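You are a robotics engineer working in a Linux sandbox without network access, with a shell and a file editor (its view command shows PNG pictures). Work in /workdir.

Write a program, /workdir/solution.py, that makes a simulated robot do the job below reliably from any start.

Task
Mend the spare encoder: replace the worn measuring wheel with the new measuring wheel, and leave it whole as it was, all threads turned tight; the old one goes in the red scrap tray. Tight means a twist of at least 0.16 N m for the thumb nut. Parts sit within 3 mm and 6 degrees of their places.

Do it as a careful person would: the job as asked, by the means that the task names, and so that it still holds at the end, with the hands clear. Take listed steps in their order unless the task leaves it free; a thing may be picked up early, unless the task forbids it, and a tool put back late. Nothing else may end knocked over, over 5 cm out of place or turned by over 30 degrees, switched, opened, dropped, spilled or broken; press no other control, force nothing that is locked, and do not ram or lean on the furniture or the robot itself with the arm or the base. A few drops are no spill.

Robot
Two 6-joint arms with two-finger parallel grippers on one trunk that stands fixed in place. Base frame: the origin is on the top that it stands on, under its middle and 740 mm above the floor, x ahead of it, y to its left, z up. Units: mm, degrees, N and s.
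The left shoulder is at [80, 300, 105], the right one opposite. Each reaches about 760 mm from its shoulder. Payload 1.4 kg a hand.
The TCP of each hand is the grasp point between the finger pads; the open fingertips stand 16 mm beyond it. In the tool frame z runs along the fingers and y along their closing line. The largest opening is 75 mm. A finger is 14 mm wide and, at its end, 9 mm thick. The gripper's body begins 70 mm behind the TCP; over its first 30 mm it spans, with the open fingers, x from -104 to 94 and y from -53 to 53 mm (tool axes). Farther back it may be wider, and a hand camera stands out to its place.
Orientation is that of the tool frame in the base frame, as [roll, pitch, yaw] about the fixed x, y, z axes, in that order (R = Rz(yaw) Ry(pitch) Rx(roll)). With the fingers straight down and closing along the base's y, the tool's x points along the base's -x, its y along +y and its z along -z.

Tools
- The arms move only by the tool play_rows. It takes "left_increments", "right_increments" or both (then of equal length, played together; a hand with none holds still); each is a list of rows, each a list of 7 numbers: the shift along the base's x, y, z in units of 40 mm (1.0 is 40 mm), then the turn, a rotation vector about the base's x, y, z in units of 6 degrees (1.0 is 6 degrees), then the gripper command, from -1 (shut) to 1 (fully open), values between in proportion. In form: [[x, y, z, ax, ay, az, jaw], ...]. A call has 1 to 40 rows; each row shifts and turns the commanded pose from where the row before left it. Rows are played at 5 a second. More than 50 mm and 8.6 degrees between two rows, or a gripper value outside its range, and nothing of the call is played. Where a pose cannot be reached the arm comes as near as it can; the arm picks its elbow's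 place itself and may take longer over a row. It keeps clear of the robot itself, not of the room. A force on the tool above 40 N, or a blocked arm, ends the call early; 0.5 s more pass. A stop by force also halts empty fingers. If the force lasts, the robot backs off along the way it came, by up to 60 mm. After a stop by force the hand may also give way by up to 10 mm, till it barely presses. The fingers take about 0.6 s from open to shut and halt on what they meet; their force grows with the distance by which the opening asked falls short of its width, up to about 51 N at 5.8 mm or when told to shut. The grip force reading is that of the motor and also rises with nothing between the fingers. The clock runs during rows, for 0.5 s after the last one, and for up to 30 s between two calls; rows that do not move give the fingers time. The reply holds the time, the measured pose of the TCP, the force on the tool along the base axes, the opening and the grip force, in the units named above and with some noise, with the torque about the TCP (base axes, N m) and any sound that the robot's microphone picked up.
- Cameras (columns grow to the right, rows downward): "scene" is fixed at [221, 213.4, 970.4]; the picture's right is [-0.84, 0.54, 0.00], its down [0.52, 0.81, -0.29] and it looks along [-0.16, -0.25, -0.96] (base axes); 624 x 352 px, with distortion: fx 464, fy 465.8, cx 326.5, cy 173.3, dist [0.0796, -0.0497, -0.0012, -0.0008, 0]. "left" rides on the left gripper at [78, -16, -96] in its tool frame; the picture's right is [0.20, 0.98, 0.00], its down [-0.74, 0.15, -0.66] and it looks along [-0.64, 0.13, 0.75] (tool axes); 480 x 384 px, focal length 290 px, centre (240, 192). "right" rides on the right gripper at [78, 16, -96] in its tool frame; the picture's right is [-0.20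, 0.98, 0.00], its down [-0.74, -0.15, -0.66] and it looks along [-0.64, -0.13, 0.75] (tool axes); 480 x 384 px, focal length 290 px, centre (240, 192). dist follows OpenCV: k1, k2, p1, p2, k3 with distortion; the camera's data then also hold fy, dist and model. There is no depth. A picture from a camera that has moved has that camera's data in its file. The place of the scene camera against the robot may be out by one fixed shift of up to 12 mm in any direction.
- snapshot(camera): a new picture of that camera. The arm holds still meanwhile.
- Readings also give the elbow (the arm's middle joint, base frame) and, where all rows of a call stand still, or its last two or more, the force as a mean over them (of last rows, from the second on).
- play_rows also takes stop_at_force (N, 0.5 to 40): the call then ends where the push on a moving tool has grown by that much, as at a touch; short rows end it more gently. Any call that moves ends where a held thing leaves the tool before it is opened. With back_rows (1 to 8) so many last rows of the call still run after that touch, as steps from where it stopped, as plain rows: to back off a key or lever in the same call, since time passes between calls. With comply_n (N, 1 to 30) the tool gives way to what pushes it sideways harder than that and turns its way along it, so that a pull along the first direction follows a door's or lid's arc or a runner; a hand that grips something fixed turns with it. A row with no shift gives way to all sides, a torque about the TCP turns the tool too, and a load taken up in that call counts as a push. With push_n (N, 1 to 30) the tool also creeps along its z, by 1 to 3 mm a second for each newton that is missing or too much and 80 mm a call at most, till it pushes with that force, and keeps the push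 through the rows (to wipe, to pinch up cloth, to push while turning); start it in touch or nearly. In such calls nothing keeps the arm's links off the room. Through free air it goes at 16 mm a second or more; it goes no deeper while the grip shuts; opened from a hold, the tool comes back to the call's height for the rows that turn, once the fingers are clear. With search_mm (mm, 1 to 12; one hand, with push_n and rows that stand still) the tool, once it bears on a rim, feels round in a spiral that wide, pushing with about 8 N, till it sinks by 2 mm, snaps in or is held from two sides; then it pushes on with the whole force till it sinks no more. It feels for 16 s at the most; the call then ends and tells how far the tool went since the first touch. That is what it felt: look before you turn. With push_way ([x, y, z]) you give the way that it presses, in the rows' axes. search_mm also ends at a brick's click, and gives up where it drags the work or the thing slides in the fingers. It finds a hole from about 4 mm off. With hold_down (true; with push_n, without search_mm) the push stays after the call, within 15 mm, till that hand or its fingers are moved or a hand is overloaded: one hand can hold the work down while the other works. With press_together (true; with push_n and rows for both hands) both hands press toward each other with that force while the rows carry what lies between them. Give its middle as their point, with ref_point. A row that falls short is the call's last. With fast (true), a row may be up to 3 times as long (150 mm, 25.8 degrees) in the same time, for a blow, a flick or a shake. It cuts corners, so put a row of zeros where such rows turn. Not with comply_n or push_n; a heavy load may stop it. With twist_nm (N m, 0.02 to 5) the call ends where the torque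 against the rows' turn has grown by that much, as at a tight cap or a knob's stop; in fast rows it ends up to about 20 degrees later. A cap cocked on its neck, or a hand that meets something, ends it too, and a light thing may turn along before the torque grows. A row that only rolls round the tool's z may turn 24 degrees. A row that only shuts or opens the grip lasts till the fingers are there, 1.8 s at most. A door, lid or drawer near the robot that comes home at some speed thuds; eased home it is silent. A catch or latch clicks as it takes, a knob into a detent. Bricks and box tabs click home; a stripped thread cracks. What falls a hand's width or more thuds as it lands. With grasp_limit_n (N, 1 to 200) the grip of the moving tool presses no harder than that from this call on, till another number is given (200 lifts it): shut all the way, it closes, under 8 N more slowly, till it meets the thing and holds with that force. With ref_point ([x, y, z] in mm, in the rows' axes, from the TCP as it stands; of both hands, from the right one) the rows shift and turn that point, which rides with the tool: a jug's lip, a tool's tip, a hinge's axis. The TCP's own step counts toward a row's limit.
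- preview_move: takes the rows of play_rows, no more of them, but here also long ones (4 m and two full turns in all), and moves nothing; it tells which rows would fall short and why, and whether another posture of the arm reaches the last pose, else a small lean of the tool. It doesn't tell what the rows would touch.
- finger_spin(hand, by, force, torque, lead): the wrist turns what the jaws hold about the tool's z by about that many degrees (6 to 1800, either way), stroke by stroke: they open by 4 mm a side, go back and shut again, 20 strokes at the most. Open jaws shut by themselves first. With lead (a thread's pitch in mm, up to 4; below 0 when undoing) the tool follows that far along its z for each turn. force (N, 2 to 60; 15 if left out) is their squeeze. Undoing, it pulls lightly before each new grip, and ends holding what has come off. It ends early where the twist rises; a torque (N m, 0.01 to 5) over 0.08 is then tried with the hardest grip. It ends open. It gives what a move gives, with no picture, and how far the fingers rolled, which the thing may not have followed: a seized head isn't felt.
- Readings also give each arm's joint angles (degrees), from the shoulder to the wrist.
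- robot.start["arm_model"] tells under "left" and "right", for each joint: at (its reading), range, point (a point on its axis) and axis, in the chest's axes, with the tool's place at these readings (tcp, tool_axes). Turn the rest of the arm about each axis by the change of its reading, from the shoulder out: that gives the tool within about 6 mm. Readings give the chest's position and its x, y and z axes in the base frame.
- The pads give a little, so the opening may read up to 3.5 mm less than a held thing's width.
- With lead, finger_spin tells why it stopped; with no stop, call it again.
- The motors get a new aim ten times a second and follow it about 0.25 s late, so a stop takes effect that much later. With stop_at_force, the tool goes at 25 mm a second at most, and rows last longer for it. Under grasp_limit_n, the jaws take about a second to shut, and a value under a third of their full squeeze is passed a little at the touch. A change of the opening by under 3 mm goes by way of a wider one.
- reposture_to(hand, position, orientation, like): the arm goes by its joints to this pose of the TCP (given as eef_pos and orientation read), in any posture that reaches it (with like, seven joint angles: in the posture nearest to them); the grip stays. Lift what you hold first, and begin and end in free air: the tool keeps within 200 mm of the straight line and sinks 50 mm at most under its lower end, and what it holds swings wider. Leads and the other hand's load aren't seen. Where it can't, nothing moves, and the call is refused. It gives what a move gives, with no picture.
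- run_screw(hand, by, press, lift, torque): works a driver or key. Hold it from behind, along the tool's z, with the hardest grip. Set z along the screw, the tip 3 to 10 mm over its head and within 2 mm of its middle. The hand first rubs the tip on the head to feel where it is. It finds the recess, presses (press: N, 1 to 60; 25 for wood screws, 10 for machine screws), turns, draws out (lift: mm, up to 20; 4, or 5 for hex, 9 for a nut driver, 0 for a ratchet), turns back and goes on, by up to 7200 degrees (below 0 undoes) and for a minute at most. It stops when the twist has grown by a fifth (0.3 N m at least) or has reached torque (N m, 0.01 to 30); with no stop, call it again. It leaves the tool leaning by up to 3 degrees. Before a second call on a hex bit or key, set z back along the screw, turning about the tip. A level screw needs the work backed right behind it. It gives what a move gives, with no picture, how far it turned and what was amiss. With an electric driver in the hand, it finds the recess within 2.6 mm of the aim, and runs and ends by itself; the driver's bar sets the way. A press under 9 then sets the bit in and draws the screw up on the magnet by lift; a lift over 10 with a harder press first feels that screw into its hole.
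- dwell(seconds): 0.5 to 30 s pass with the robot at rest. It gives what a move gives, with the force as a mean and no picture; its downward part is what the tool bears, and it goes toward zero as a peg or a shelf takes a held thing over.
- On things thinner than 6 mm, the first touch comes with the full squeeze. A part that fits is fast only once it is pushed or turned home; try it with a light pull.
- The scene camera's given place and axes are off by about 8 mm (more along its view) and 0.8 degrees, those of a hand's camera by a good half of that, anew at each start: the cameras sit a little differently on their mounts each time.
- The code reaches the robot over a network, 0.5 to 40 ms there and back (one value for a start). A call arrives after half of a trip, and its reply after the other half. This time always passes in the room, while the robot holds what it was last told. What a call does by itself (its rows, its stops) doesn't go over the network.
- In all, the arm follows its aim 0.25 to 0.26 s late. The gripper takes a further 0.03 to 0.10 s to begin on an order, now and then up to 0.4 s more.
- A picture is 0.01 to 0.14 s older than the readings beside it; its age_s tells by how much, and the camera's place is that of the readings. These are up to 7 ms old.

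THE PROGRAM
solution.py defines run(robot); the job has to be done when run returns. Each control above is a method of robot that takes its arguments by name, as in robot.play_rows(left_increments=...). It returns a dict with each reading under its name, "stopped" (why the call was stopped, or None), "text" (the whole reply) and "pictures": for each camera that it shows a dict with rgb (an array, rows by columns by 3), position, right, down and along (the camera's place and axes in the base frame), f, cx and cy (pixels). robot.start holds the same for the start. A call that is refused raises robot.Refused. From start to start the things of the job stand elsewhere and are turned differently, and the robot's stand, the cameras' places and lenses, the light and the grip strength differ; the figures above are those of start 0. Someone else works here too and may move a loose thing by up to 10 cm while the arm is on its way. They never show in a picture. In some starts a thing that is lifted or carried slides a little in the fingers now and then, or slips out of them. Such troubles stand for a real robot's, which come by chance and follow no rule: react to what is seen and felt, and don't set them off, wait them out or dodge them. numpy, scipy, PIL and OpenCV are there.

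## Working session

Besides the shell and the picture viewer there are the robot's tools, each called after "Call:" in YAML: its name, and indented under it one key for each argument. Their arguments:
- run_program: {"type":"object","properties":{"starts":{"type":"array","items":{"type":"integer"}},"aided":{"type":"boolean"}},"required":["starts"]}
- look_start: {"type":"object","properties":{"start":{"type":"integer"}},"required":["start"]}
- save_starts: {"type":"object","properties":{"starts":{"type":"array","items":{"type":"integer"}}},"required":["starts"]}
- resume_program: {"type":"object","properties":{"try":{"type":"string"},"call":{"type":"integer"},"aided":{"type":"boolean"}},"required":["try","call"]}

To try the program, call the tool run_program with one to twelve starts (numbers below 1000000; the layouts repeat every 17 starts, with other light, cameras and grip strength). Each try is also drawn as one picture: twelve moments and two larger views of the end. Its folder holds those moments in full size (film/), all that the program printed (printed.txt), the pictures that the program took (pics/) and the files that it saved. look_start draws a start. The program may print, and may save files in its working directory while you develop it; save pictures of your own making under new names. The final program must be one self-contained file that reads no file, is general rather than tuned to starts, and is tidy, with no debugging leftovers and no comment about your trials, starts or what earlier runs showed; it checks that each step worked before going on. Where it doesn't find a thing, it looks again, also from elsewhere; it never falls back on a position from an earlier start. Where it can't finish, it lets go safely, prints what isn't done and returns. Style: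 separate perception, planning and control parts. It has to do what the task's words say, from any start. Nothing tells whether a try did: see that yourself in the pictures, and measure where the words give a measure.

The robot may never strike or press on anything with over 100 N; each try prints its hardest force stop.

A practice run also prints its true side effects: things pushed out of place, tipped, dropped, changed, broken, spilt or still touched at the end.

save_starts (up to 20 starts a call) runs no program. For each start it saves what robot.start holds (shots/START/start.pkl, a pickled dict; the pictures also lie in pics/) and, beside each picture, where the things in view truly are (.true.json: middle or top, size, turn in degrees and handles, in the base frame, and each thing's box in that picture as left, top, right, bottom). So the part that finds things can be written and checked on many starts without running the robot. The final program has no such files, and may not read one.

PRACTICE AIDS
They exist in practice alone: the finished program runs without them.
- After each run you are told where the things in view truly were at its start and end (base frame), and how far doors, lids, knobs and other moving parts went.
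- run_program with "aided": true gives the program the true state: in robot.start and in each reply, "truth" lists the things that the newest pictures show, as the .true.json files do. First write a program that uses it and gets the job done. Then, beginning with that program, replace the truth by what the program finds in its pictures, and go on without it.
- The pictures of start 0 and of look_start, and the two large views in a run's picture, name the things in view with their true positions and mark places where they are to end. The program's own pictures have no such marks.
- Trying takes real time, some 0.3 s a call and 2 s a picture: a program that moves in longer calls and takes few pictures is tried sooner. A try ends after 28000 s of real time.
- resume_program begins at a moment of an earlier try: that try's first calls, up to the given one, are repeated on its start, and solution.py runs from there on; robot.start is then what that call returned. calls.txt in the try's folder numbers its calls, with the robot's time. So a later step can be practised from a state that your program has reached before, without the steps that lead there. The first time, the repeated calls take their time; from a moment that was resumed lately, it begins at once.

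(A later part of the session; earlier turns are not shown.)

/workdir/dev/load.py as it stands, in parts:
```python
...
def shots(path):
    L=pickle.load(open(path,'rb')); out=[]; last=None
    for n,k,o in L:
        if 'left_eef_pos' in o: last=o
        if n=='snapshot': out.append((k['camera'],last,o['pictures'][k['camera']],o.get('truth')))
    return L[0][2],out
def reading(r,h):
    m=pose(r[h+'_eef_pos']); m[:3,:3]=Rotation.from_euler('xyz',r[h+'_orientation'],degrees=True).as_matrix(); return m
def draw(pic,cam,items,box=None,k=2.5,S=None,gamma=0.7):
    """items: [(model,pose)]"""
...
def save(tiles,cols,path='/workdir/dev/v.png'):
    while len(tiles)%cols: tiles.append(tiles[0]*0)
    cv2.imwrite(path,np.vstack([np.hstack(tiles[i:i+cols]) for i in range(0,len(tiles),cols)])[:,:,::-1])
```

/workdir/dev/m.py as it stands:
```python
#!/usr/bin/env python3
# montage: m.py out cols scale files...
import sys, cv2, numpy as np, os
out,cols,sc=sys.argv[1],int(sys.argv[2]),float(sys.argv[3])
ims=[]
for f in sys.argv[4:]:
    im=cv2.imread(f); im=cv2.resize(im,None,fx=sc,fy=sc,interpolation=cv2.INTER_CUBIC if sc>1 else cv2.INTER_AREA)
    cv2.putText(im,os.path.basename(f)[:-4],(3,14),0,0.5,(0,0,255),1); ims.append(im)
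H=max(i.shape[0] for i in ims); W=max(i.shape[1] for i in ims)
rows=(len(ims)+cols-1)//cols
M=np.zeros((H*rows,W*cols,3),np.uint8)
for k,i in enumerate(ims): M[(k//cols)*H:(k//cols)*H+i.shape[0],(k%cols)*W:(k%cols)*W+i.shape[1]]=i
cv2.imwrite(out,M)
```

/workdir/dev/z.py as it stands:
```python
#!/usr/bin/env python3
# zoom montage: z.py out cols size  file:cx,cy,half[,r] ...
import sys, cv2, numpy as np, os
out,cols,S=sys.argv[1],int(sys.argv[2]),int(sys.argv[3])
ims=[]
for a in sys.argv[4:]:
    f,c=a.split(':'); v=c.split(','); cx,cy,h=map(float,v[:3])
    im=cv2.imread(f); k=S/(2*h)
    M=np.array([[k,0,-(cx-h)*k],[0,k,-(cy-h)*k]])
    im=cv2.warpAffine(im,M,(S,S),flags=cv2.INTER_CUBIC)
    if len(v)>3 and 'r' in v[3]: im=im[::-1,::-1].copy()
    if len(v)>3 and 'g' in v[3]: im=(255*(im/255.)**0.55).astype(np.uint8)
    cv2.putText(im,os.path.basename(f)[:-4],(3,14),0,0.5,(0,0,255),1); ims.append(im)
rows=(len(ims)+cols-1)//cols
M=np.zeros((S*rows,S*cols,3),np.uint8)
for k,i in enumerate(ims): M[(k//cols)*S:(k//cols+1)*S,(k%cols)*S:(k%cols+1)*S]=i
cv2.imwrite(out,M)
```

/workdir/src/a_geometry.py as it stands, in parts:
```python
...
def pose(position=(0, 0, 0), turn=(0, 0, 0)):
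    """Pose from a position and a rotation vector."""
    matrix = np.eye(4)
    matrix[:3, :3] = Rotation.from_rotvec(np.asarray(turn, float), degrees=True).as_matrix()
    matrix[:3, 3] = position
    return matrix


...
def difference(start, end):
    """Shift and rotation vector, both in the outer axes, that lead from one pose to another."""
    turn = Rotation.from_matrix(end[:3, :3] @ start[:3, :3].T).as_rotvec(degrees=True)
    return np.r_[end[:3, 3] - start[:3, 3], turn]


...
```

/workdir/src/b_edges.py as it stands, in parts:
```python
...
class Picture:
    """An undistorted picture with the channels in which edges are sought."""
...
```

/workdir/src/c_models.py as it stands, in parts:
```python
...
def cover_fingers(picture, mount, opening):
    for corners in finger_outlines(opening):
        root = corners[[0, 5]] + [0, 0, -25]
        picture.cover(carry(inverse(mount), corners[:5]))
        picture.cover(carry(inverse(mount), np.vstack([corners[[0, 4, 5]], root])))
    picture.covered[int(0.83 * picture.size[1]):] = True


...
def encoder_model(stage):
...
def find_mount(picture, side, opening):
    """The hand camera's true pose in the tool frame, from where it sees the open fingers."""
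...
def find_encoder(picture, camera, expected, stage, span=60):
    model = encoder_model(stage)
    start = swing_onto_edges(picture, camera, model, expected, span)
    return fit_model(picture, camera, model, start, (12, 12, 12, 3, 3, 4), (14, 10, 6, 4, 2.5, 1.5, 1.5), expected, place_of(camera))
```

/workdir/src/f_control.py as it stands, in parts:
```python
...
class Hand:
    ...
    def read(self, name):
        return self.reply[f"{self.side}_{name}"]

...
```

View /workdir/dev/m0.png

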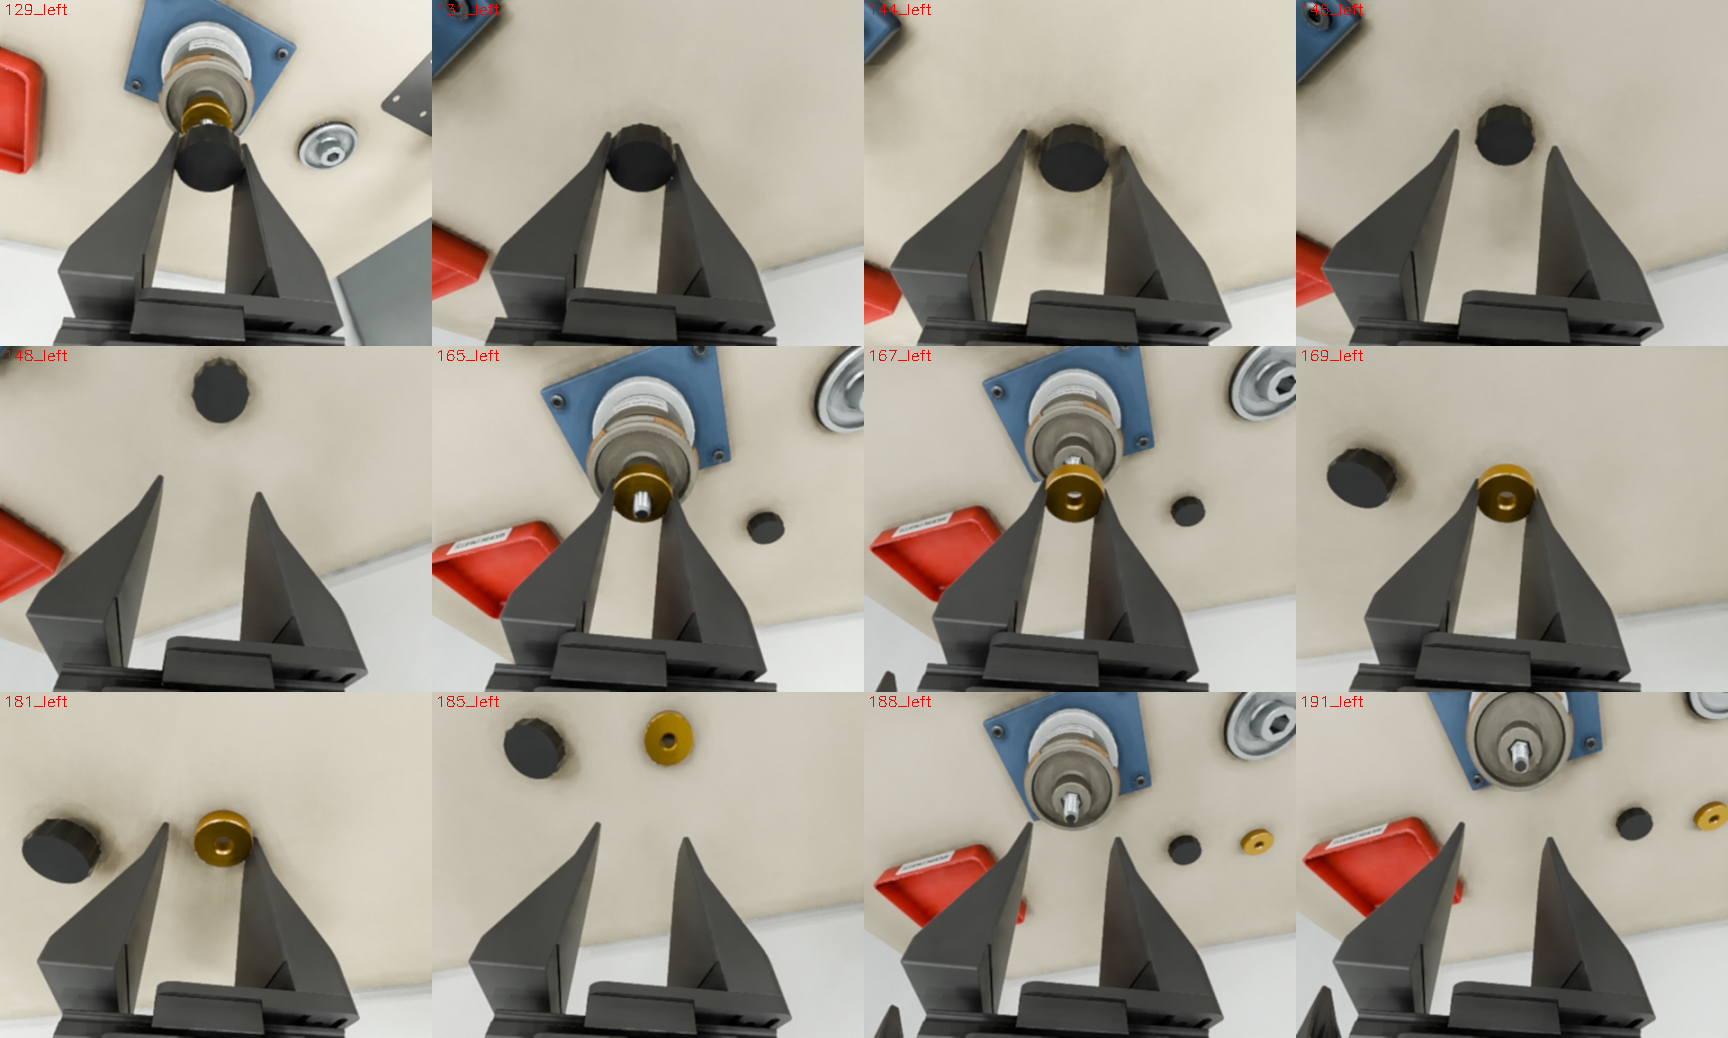

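View /workdir/dev/m1.png

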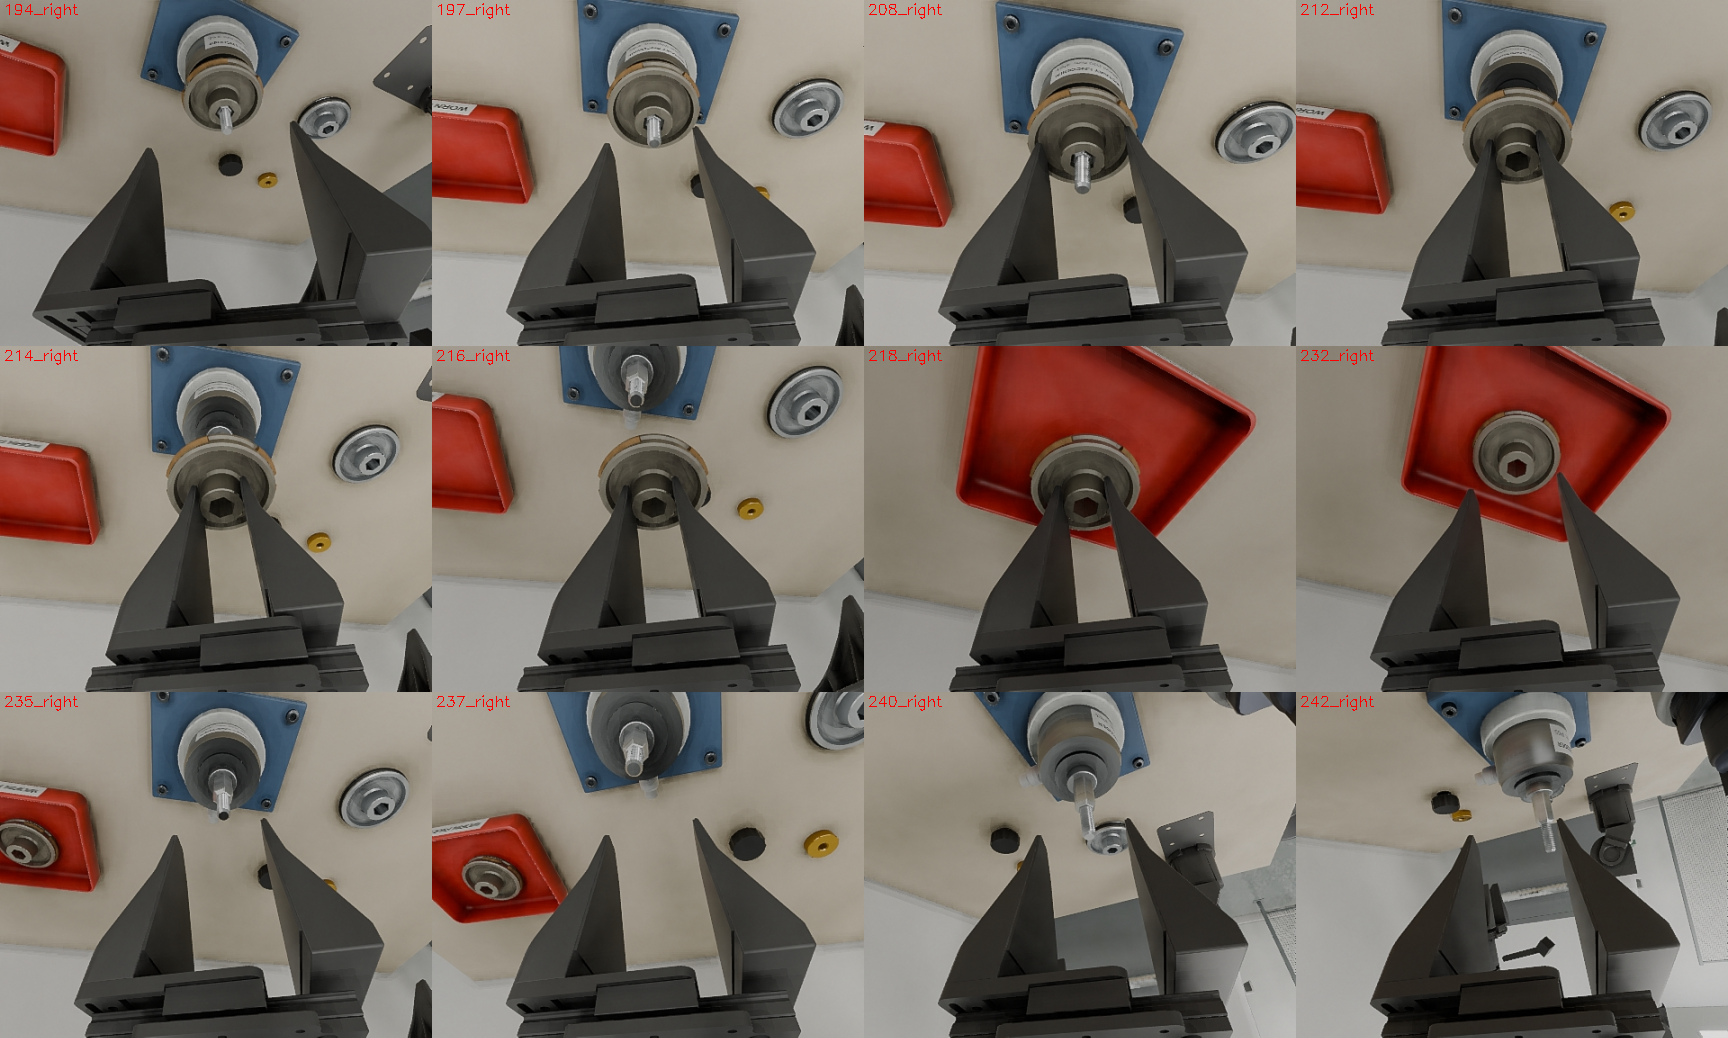

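```bash
cd /workdir/runs/012_start0/pics && python3 ../../../dev/z.py /workdir/dev/m0.png 4 430 242_right.png:275,105,80,r 240_right.png:245,105,70,r 237_right.png:225,55,60,r 235_right.png:245,90,60,r 216_right.png:247,160,70,rg 208_right.png:242,165,70,r 257_left.png:235,100,80,r 255_left.png:235,90,70,r 252_left.png:235,60,60,r 191_left.png:248,55,60,r 165_left.png:232,150,70,rg 167_left.png:232,140,60,rg
```

```text
(no output)
```

View /workdir/dev/m0.png

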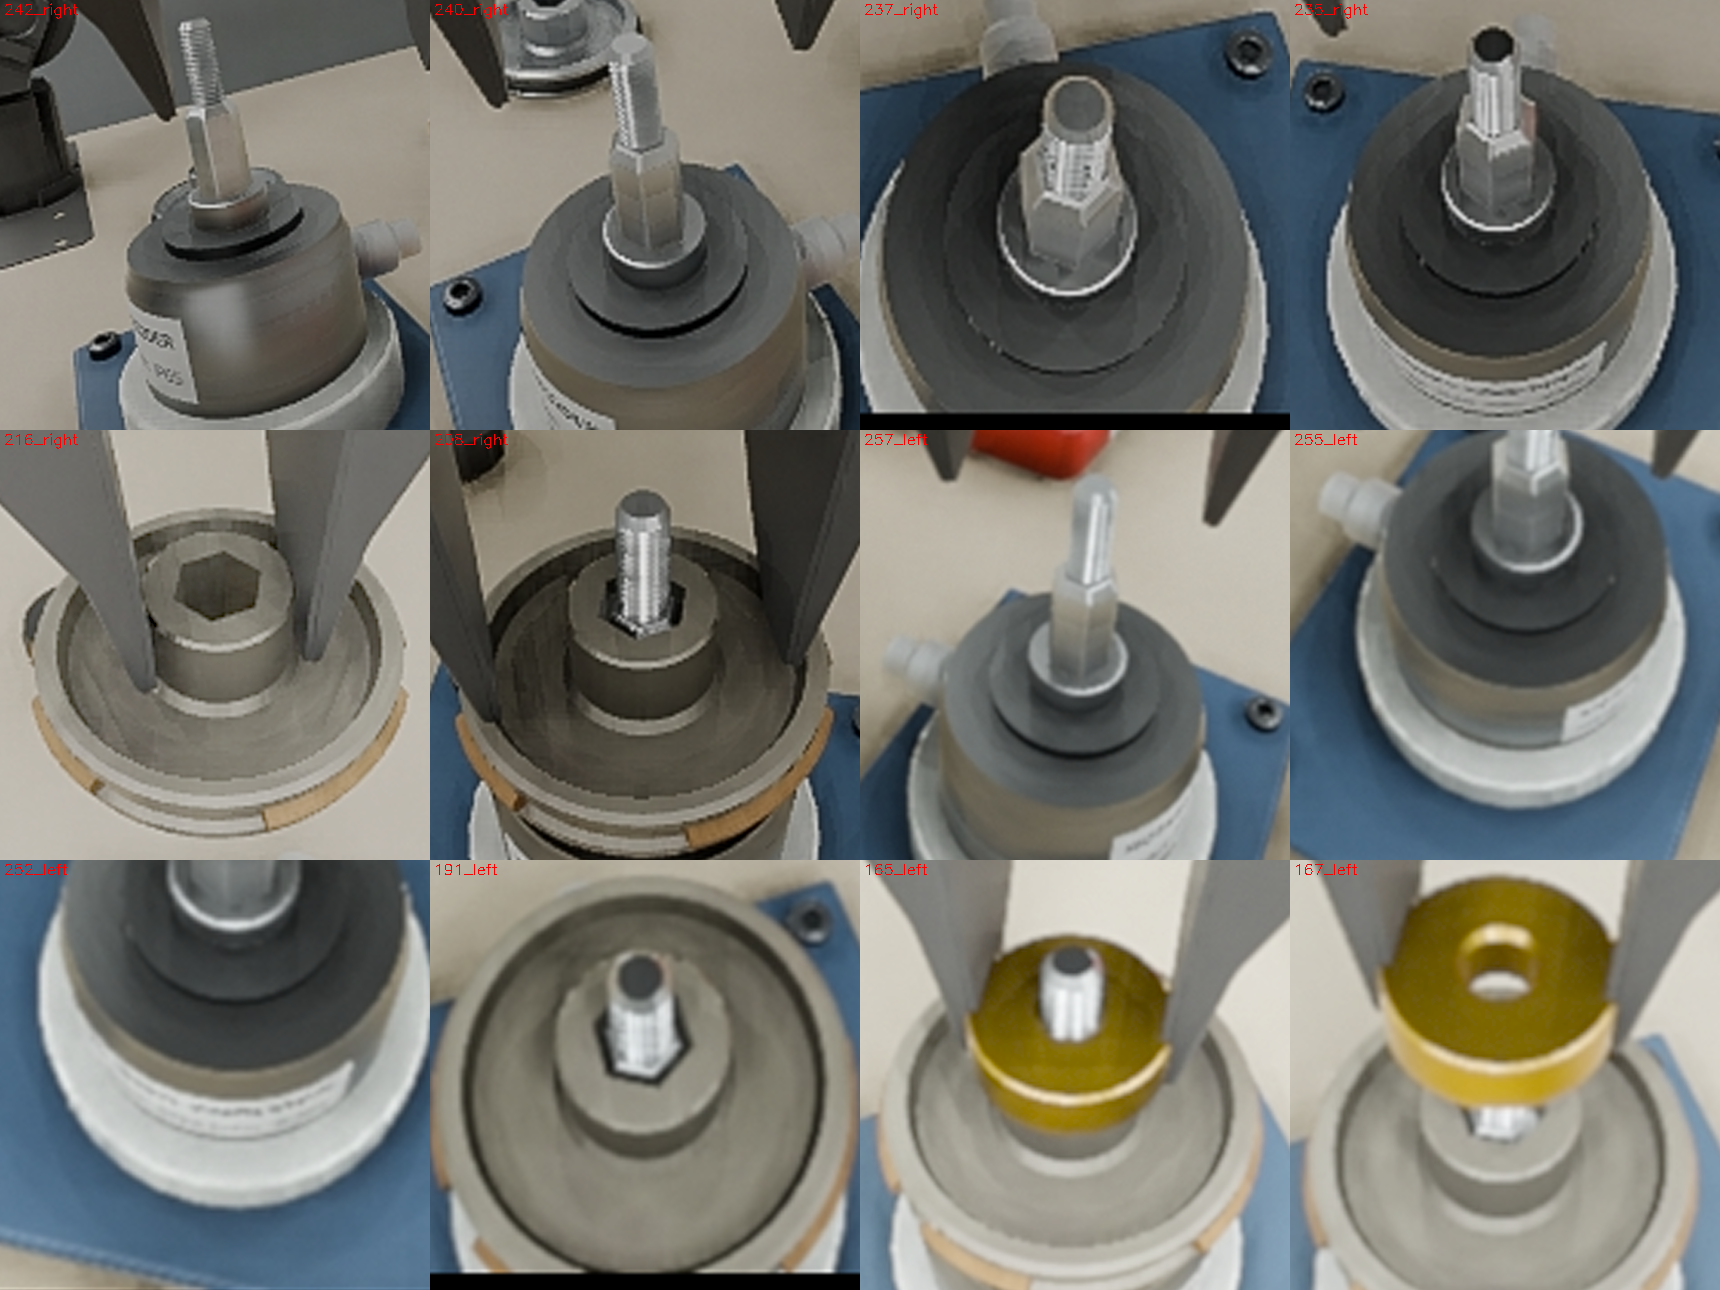

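```bash
cd /workdir && cat > dev/t7.py <<'E'
exec(open('/workdir/dev/load.py').read())
st,S=shots('/workdir/runs/012_start0/log.pkl')
M={h:find_mount(Picture(st['pictures'][h]),h,75).pose for h in ('left','right')}
E=pose((130,30,0)); tiles=[]
for i,(h,r,p,t) in enumerate(S):
    if i not in (15,16,17,18,19,7,8,9): continue
    stage=1 if i>=15 else 2
    pic=Picture(p); cover_fingers(pic,M[h],r[h+'_grip_width']); cam=reading(r,h)@M[h]
    f=find_encoder(pic,cam,E,stage); print(i,h,difference(E,f.pose),f.share,f.support)
    tiles.append(draw(pic,cam,[(encoder_model(stage),f.pose)],box=(240,95,115),S=430))
save(tiles,4)
E
python3 dev/t7.py
```

```text
7 left [-2.45 -1.77  0.84 -0.34  1.33  0.61] 0.9423076923076923 98
8 left [-1.16 -2.28  0.83 -0.55  1.46  0.85] 0.9504950495049505 96
9 left [-1.85 -1.68  1.49 -0.44  1.15  0.61] 0.9591836734693877 94
15 left [-2.28 -1.71 -0.51 -1.72 -0.83  0.63] 0.7631578947368421 87
16 left [-0.64 -1.3  -0.3  -1.38 -1.41  0.67] 0.6578947368421053 50
17 right [  8.92 -11.68  -2.14  -1.13  -2.04   2.07] 0.6534653465346535 66
18 right [  7.69 -12.15   0.07  -1.71  -2.3    3.73] 0.711864406779661 84
19 right [  6.53 -10.82   1.71  -1.55   1.28   3.67] 0.8928571428571429 100
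```

View /workdir/dev/v.png

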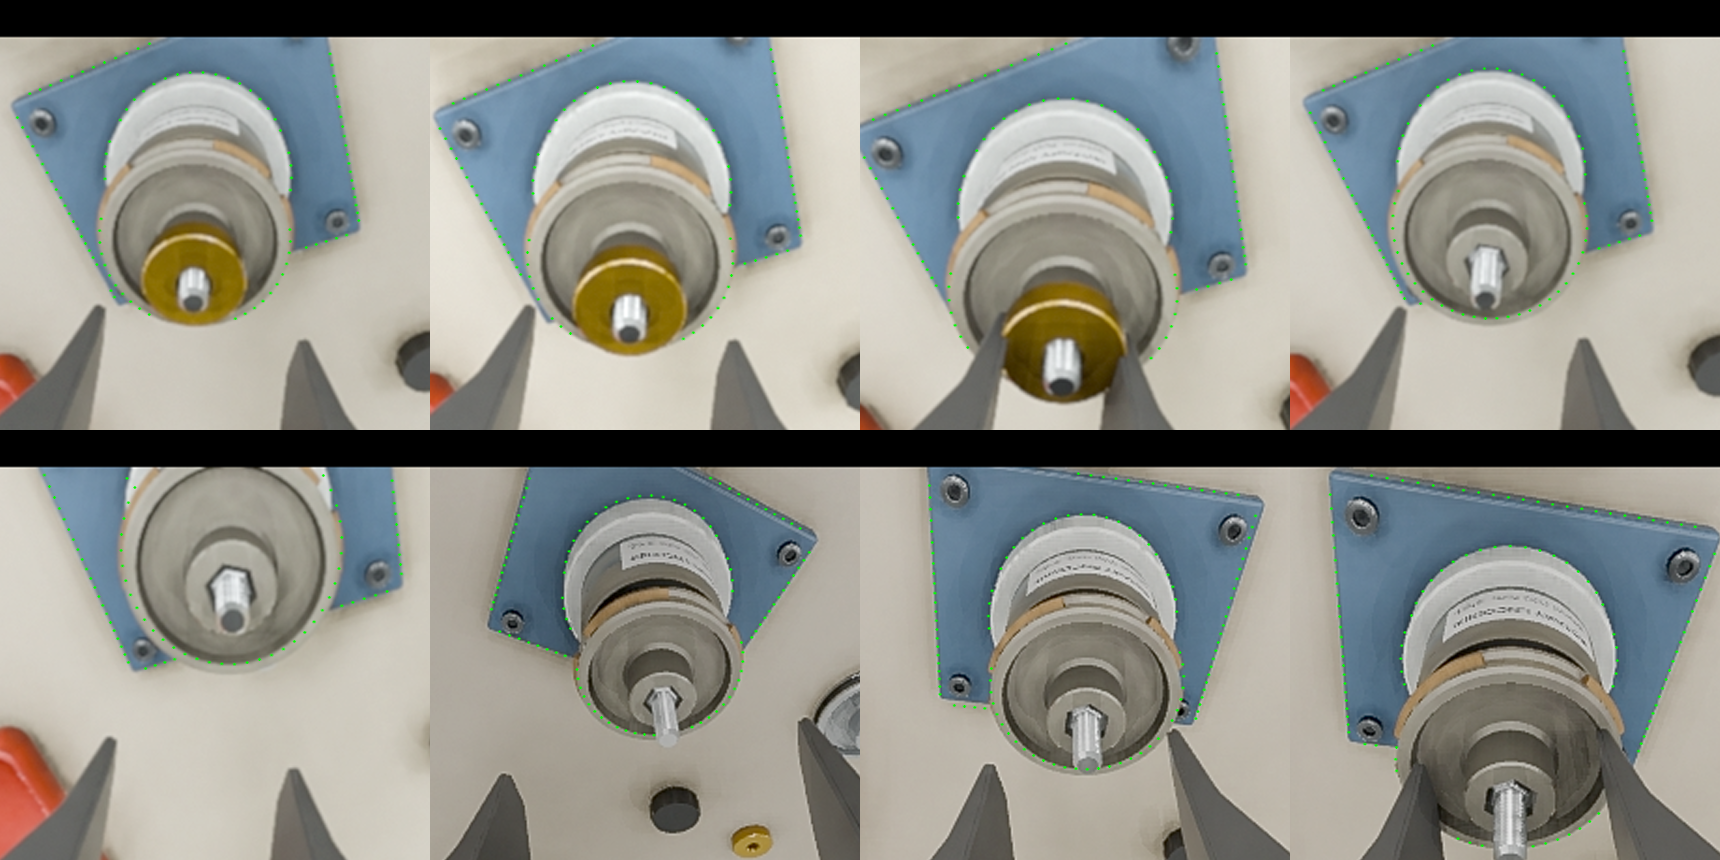

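```bash
cd /workdir && cat > dev/t8.py <<'E'
exec(open('/workdir/dev/load.py').read())
st,S=shots('/workdir/runs/012_start0/log.pkl')
for i in (2,19,21): 
    print(i); 
    t=S[i][3]
    for x in (t['things'] if isinstance(t,dict) else t): print('  ',x)
for r in ('002_start0','003_start0','004_start0','009_start0'):
    try:
        st,S=shots(f'/workdir/runs/{r}/log.pkl'); print(r,len(S),S[0][3] is not None)
    except Exception as e: print(r,e)
E
python3 dev/t8.py; cd runs/002_start0/pics; ls *.png
```

```text
2
   {'name': 'new measuring wheel', 'centre': [151.0, 184.0, 12.0], 'size': [64.0, 64.0, 24.0], 'yaw': -57.0, 'tilt': 0, 'foot_top_z': [0.0, 24.0]}
   {'name': 'clamp washer', 'centre': [130.0, 30.0, 95.0], 'size': [30.0, 30.0, 10.0], 'yaw': -90.0, 'tilt': 0, 'foot_top_z': [90.0, 100.0]}
   {'name': 'thumb nut', 'centre': [127.0, 30.0, 131.0], 'size': [34.0, 34.0, 21.0], 'yaw': 27.0, 'tilt': 2, 'foot_top_z': [120.0, 142.0]}
   {'name': 'worn measuring wheel', 'centre': [130.0, 30.0, 78.0], 'size': [64.0, 64.0, 24.0], 'yaw': -90.0, 'tilt': 0, 'foot_top_z': [66.0, 90.0]}
   {'name': 'red scrap tray', 'top': [245.0, -165.0, 4.0], 'size': [134.0, 114.0], 'yaw': -91.0}
   {'name': 'scrap tray', 'centre': [245.0, -165.0, 14.0], 'size': [140.0, 120.0, 28.0], 'yaw': -91.0, 'tilt': 0, 'foot_top_z': [0.0, 28.0]}
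19
   {'name': 'new measuring wheel', 'centre': [151.0, 184.0, 12.0], 'size': [64.0, 64.0, 24.0], 'yaw': -57.0, 'tilt': 0, 'foot_top_z': [0.0, 24.0]}
   {'name': 'clamp washer', 'centre': [281.0, 190.0, 5.0], 'size': [30.0, 30.0, 10.0], 'yaw': -98.0, 'tilt': 0, 'foot_top_z': [0.0, 10.0]}
   {'name': 'thumb nut', 'centre': [259.0, 112.0, 11.0], 'size': [34.0, 34.0, 21.0], 'yaw': -32.0, 'tilt': 0, 'foot_top_z': [0.0, 21.0]}
   {'name': 'worn measuring wheel', 'centre': [130.0, 30.0, 78.0], 'size': [64.0, 64.0, 24.0], 'yaw': -90.0, 'tilt': 1, 'foot_top_z': [65.0, 91.0]}
   {'name': 'red scrap tray', 'top': [245.0, -165.0, 4.0], 'size': [134.0, 114.0], 'yaw': -91.0}
   {'name': 'scrap tray', 'centre': [245.0, -165.0, 14.0], 'size': [140.0, 120.0, 28.0], 'yaw': -91.0, 'tilt': 0, 'foot_top_z': [0.0, 28.0]}
21
   {'name': 'new measuring wheel', 'centre': [151.0, 184.0, 12.0], 'size': [64.0, 64.0, 24.0], 'yaw': -57.0, 'tilt': 0, 'foot_top_z': [0.0, 24.0]}
   {'name': 'clamp washer', 'centre': [281.0, 190.0, 5.0], 'size': [30.0, 30.0, 10.0], 'yaw': -98.0, 'tilt': 0, 'foot_top_z': [0.0, 10.0]}
   {'name': 'thumb nut', 'centre': [259.0, 112.0, 11.0], 'size': [34.0, 34.0, 21.0], 'yaw': -32.0, 'tilt': 0, 'foot_top_z': [0.0, 21.0]}
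   {'name': 'worn measuring wheel', 'centre': [133.0, 30.0, 105.0], 'size': [64.0, 64.0, 24.0], 'yaw': -88.0, 'tilt': 2, 'foot_top_z': [91.0, 118.0]}
   {'name': 'red scrap tray', 'top': [245.0, -165.0, 4.0], 'size': [134.0, 114.0], 'yaw': -91.0}
   {'name': 'scrap tray', 'centre': [245.0, -165.0, 14.0], 'size': [140.0, 120.0, 28.0], 'yaw': -91.0, 'tilt': 0, 'foot_top_z': [0.0, 28.0]}
002_start0 [Errno 2] No such file or directory: '/workdir/runs/002_start0/log.pkl'
003_start0 list index out of range
004_start0 24 True
009_start0 10 True
000_left.png
000_right.png
000_scene.png
003_left.png
006_left.png
010_left.png
013_left.png
016_left.png
019_left.png
023_left.png
026_left.png
```

```bash
cd /workdir/runs/002_start0/pics && python3 ../../../dev/m.py /workdir/dev/m1.png 4 0.8 003_left.png 006_left.png 010_left.png 013_left.png 016_left.png 019_left.png 023_left.png 026_left.png; cd ../../012_start0/pics;  python3 ../../../dev/z.py /workdir/dev/m0.png 4 400 188_left.png:440,40,55,r 235_right.png:415,118,50,r 214_right.png:405,118,50,r 232_right.png:245,118,60,r 131_left.png:232,175,55,rg 146_left.png:232,150,50,rg 169_left.png:232,165,50,rg 181_left.png:247,163,50,rg
```

```text
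(no output)
```

View /workdir/dev/m1.png

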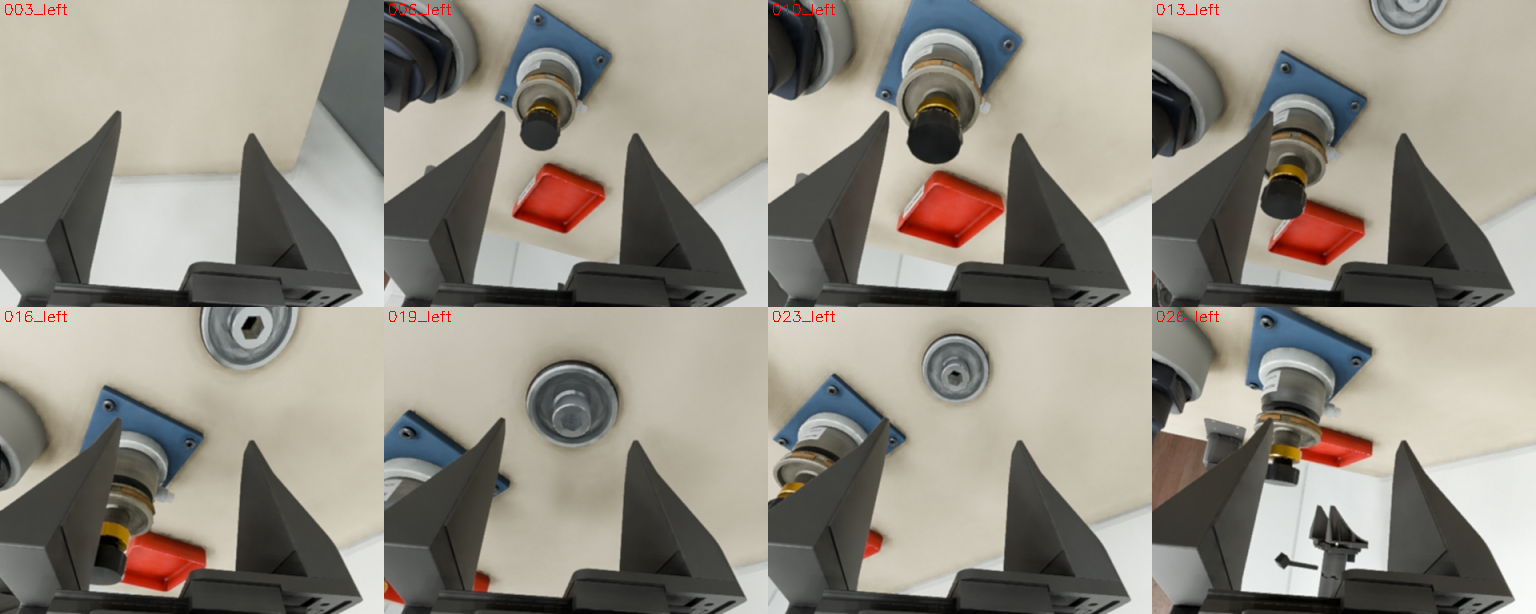

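View /workdir/dev/m0.png

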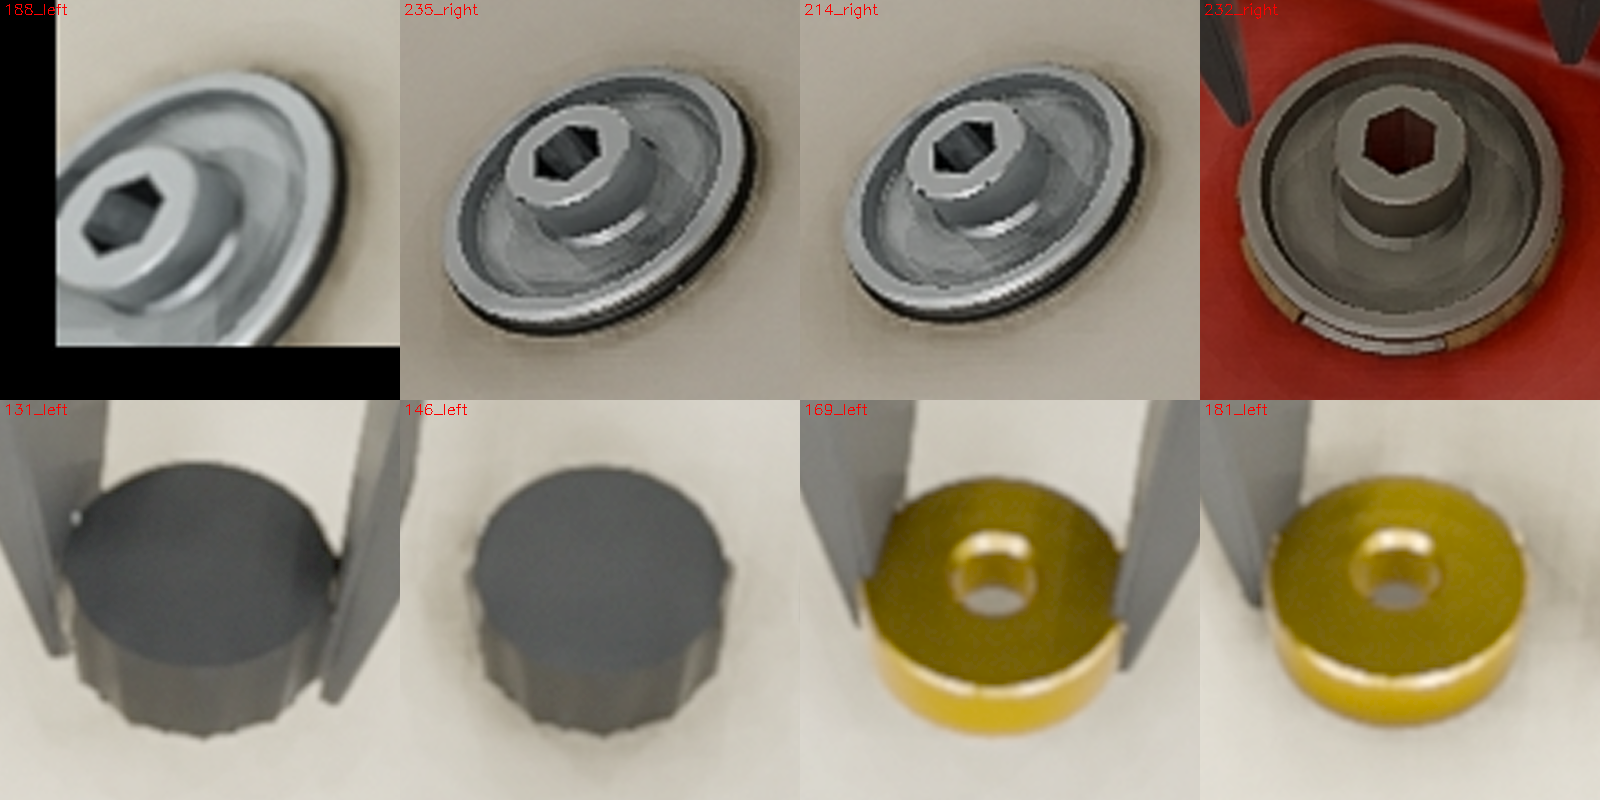

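```bash
cd /workdir/runs/002_start0/pics && python3 ../../../dev/z.py /workdir/dev/m0.png 3 520 019_left.png:236,122,68,r 023_left.png:235,78,55,r 016_left.png:312,30,68,r
```

```text
(no output)
```

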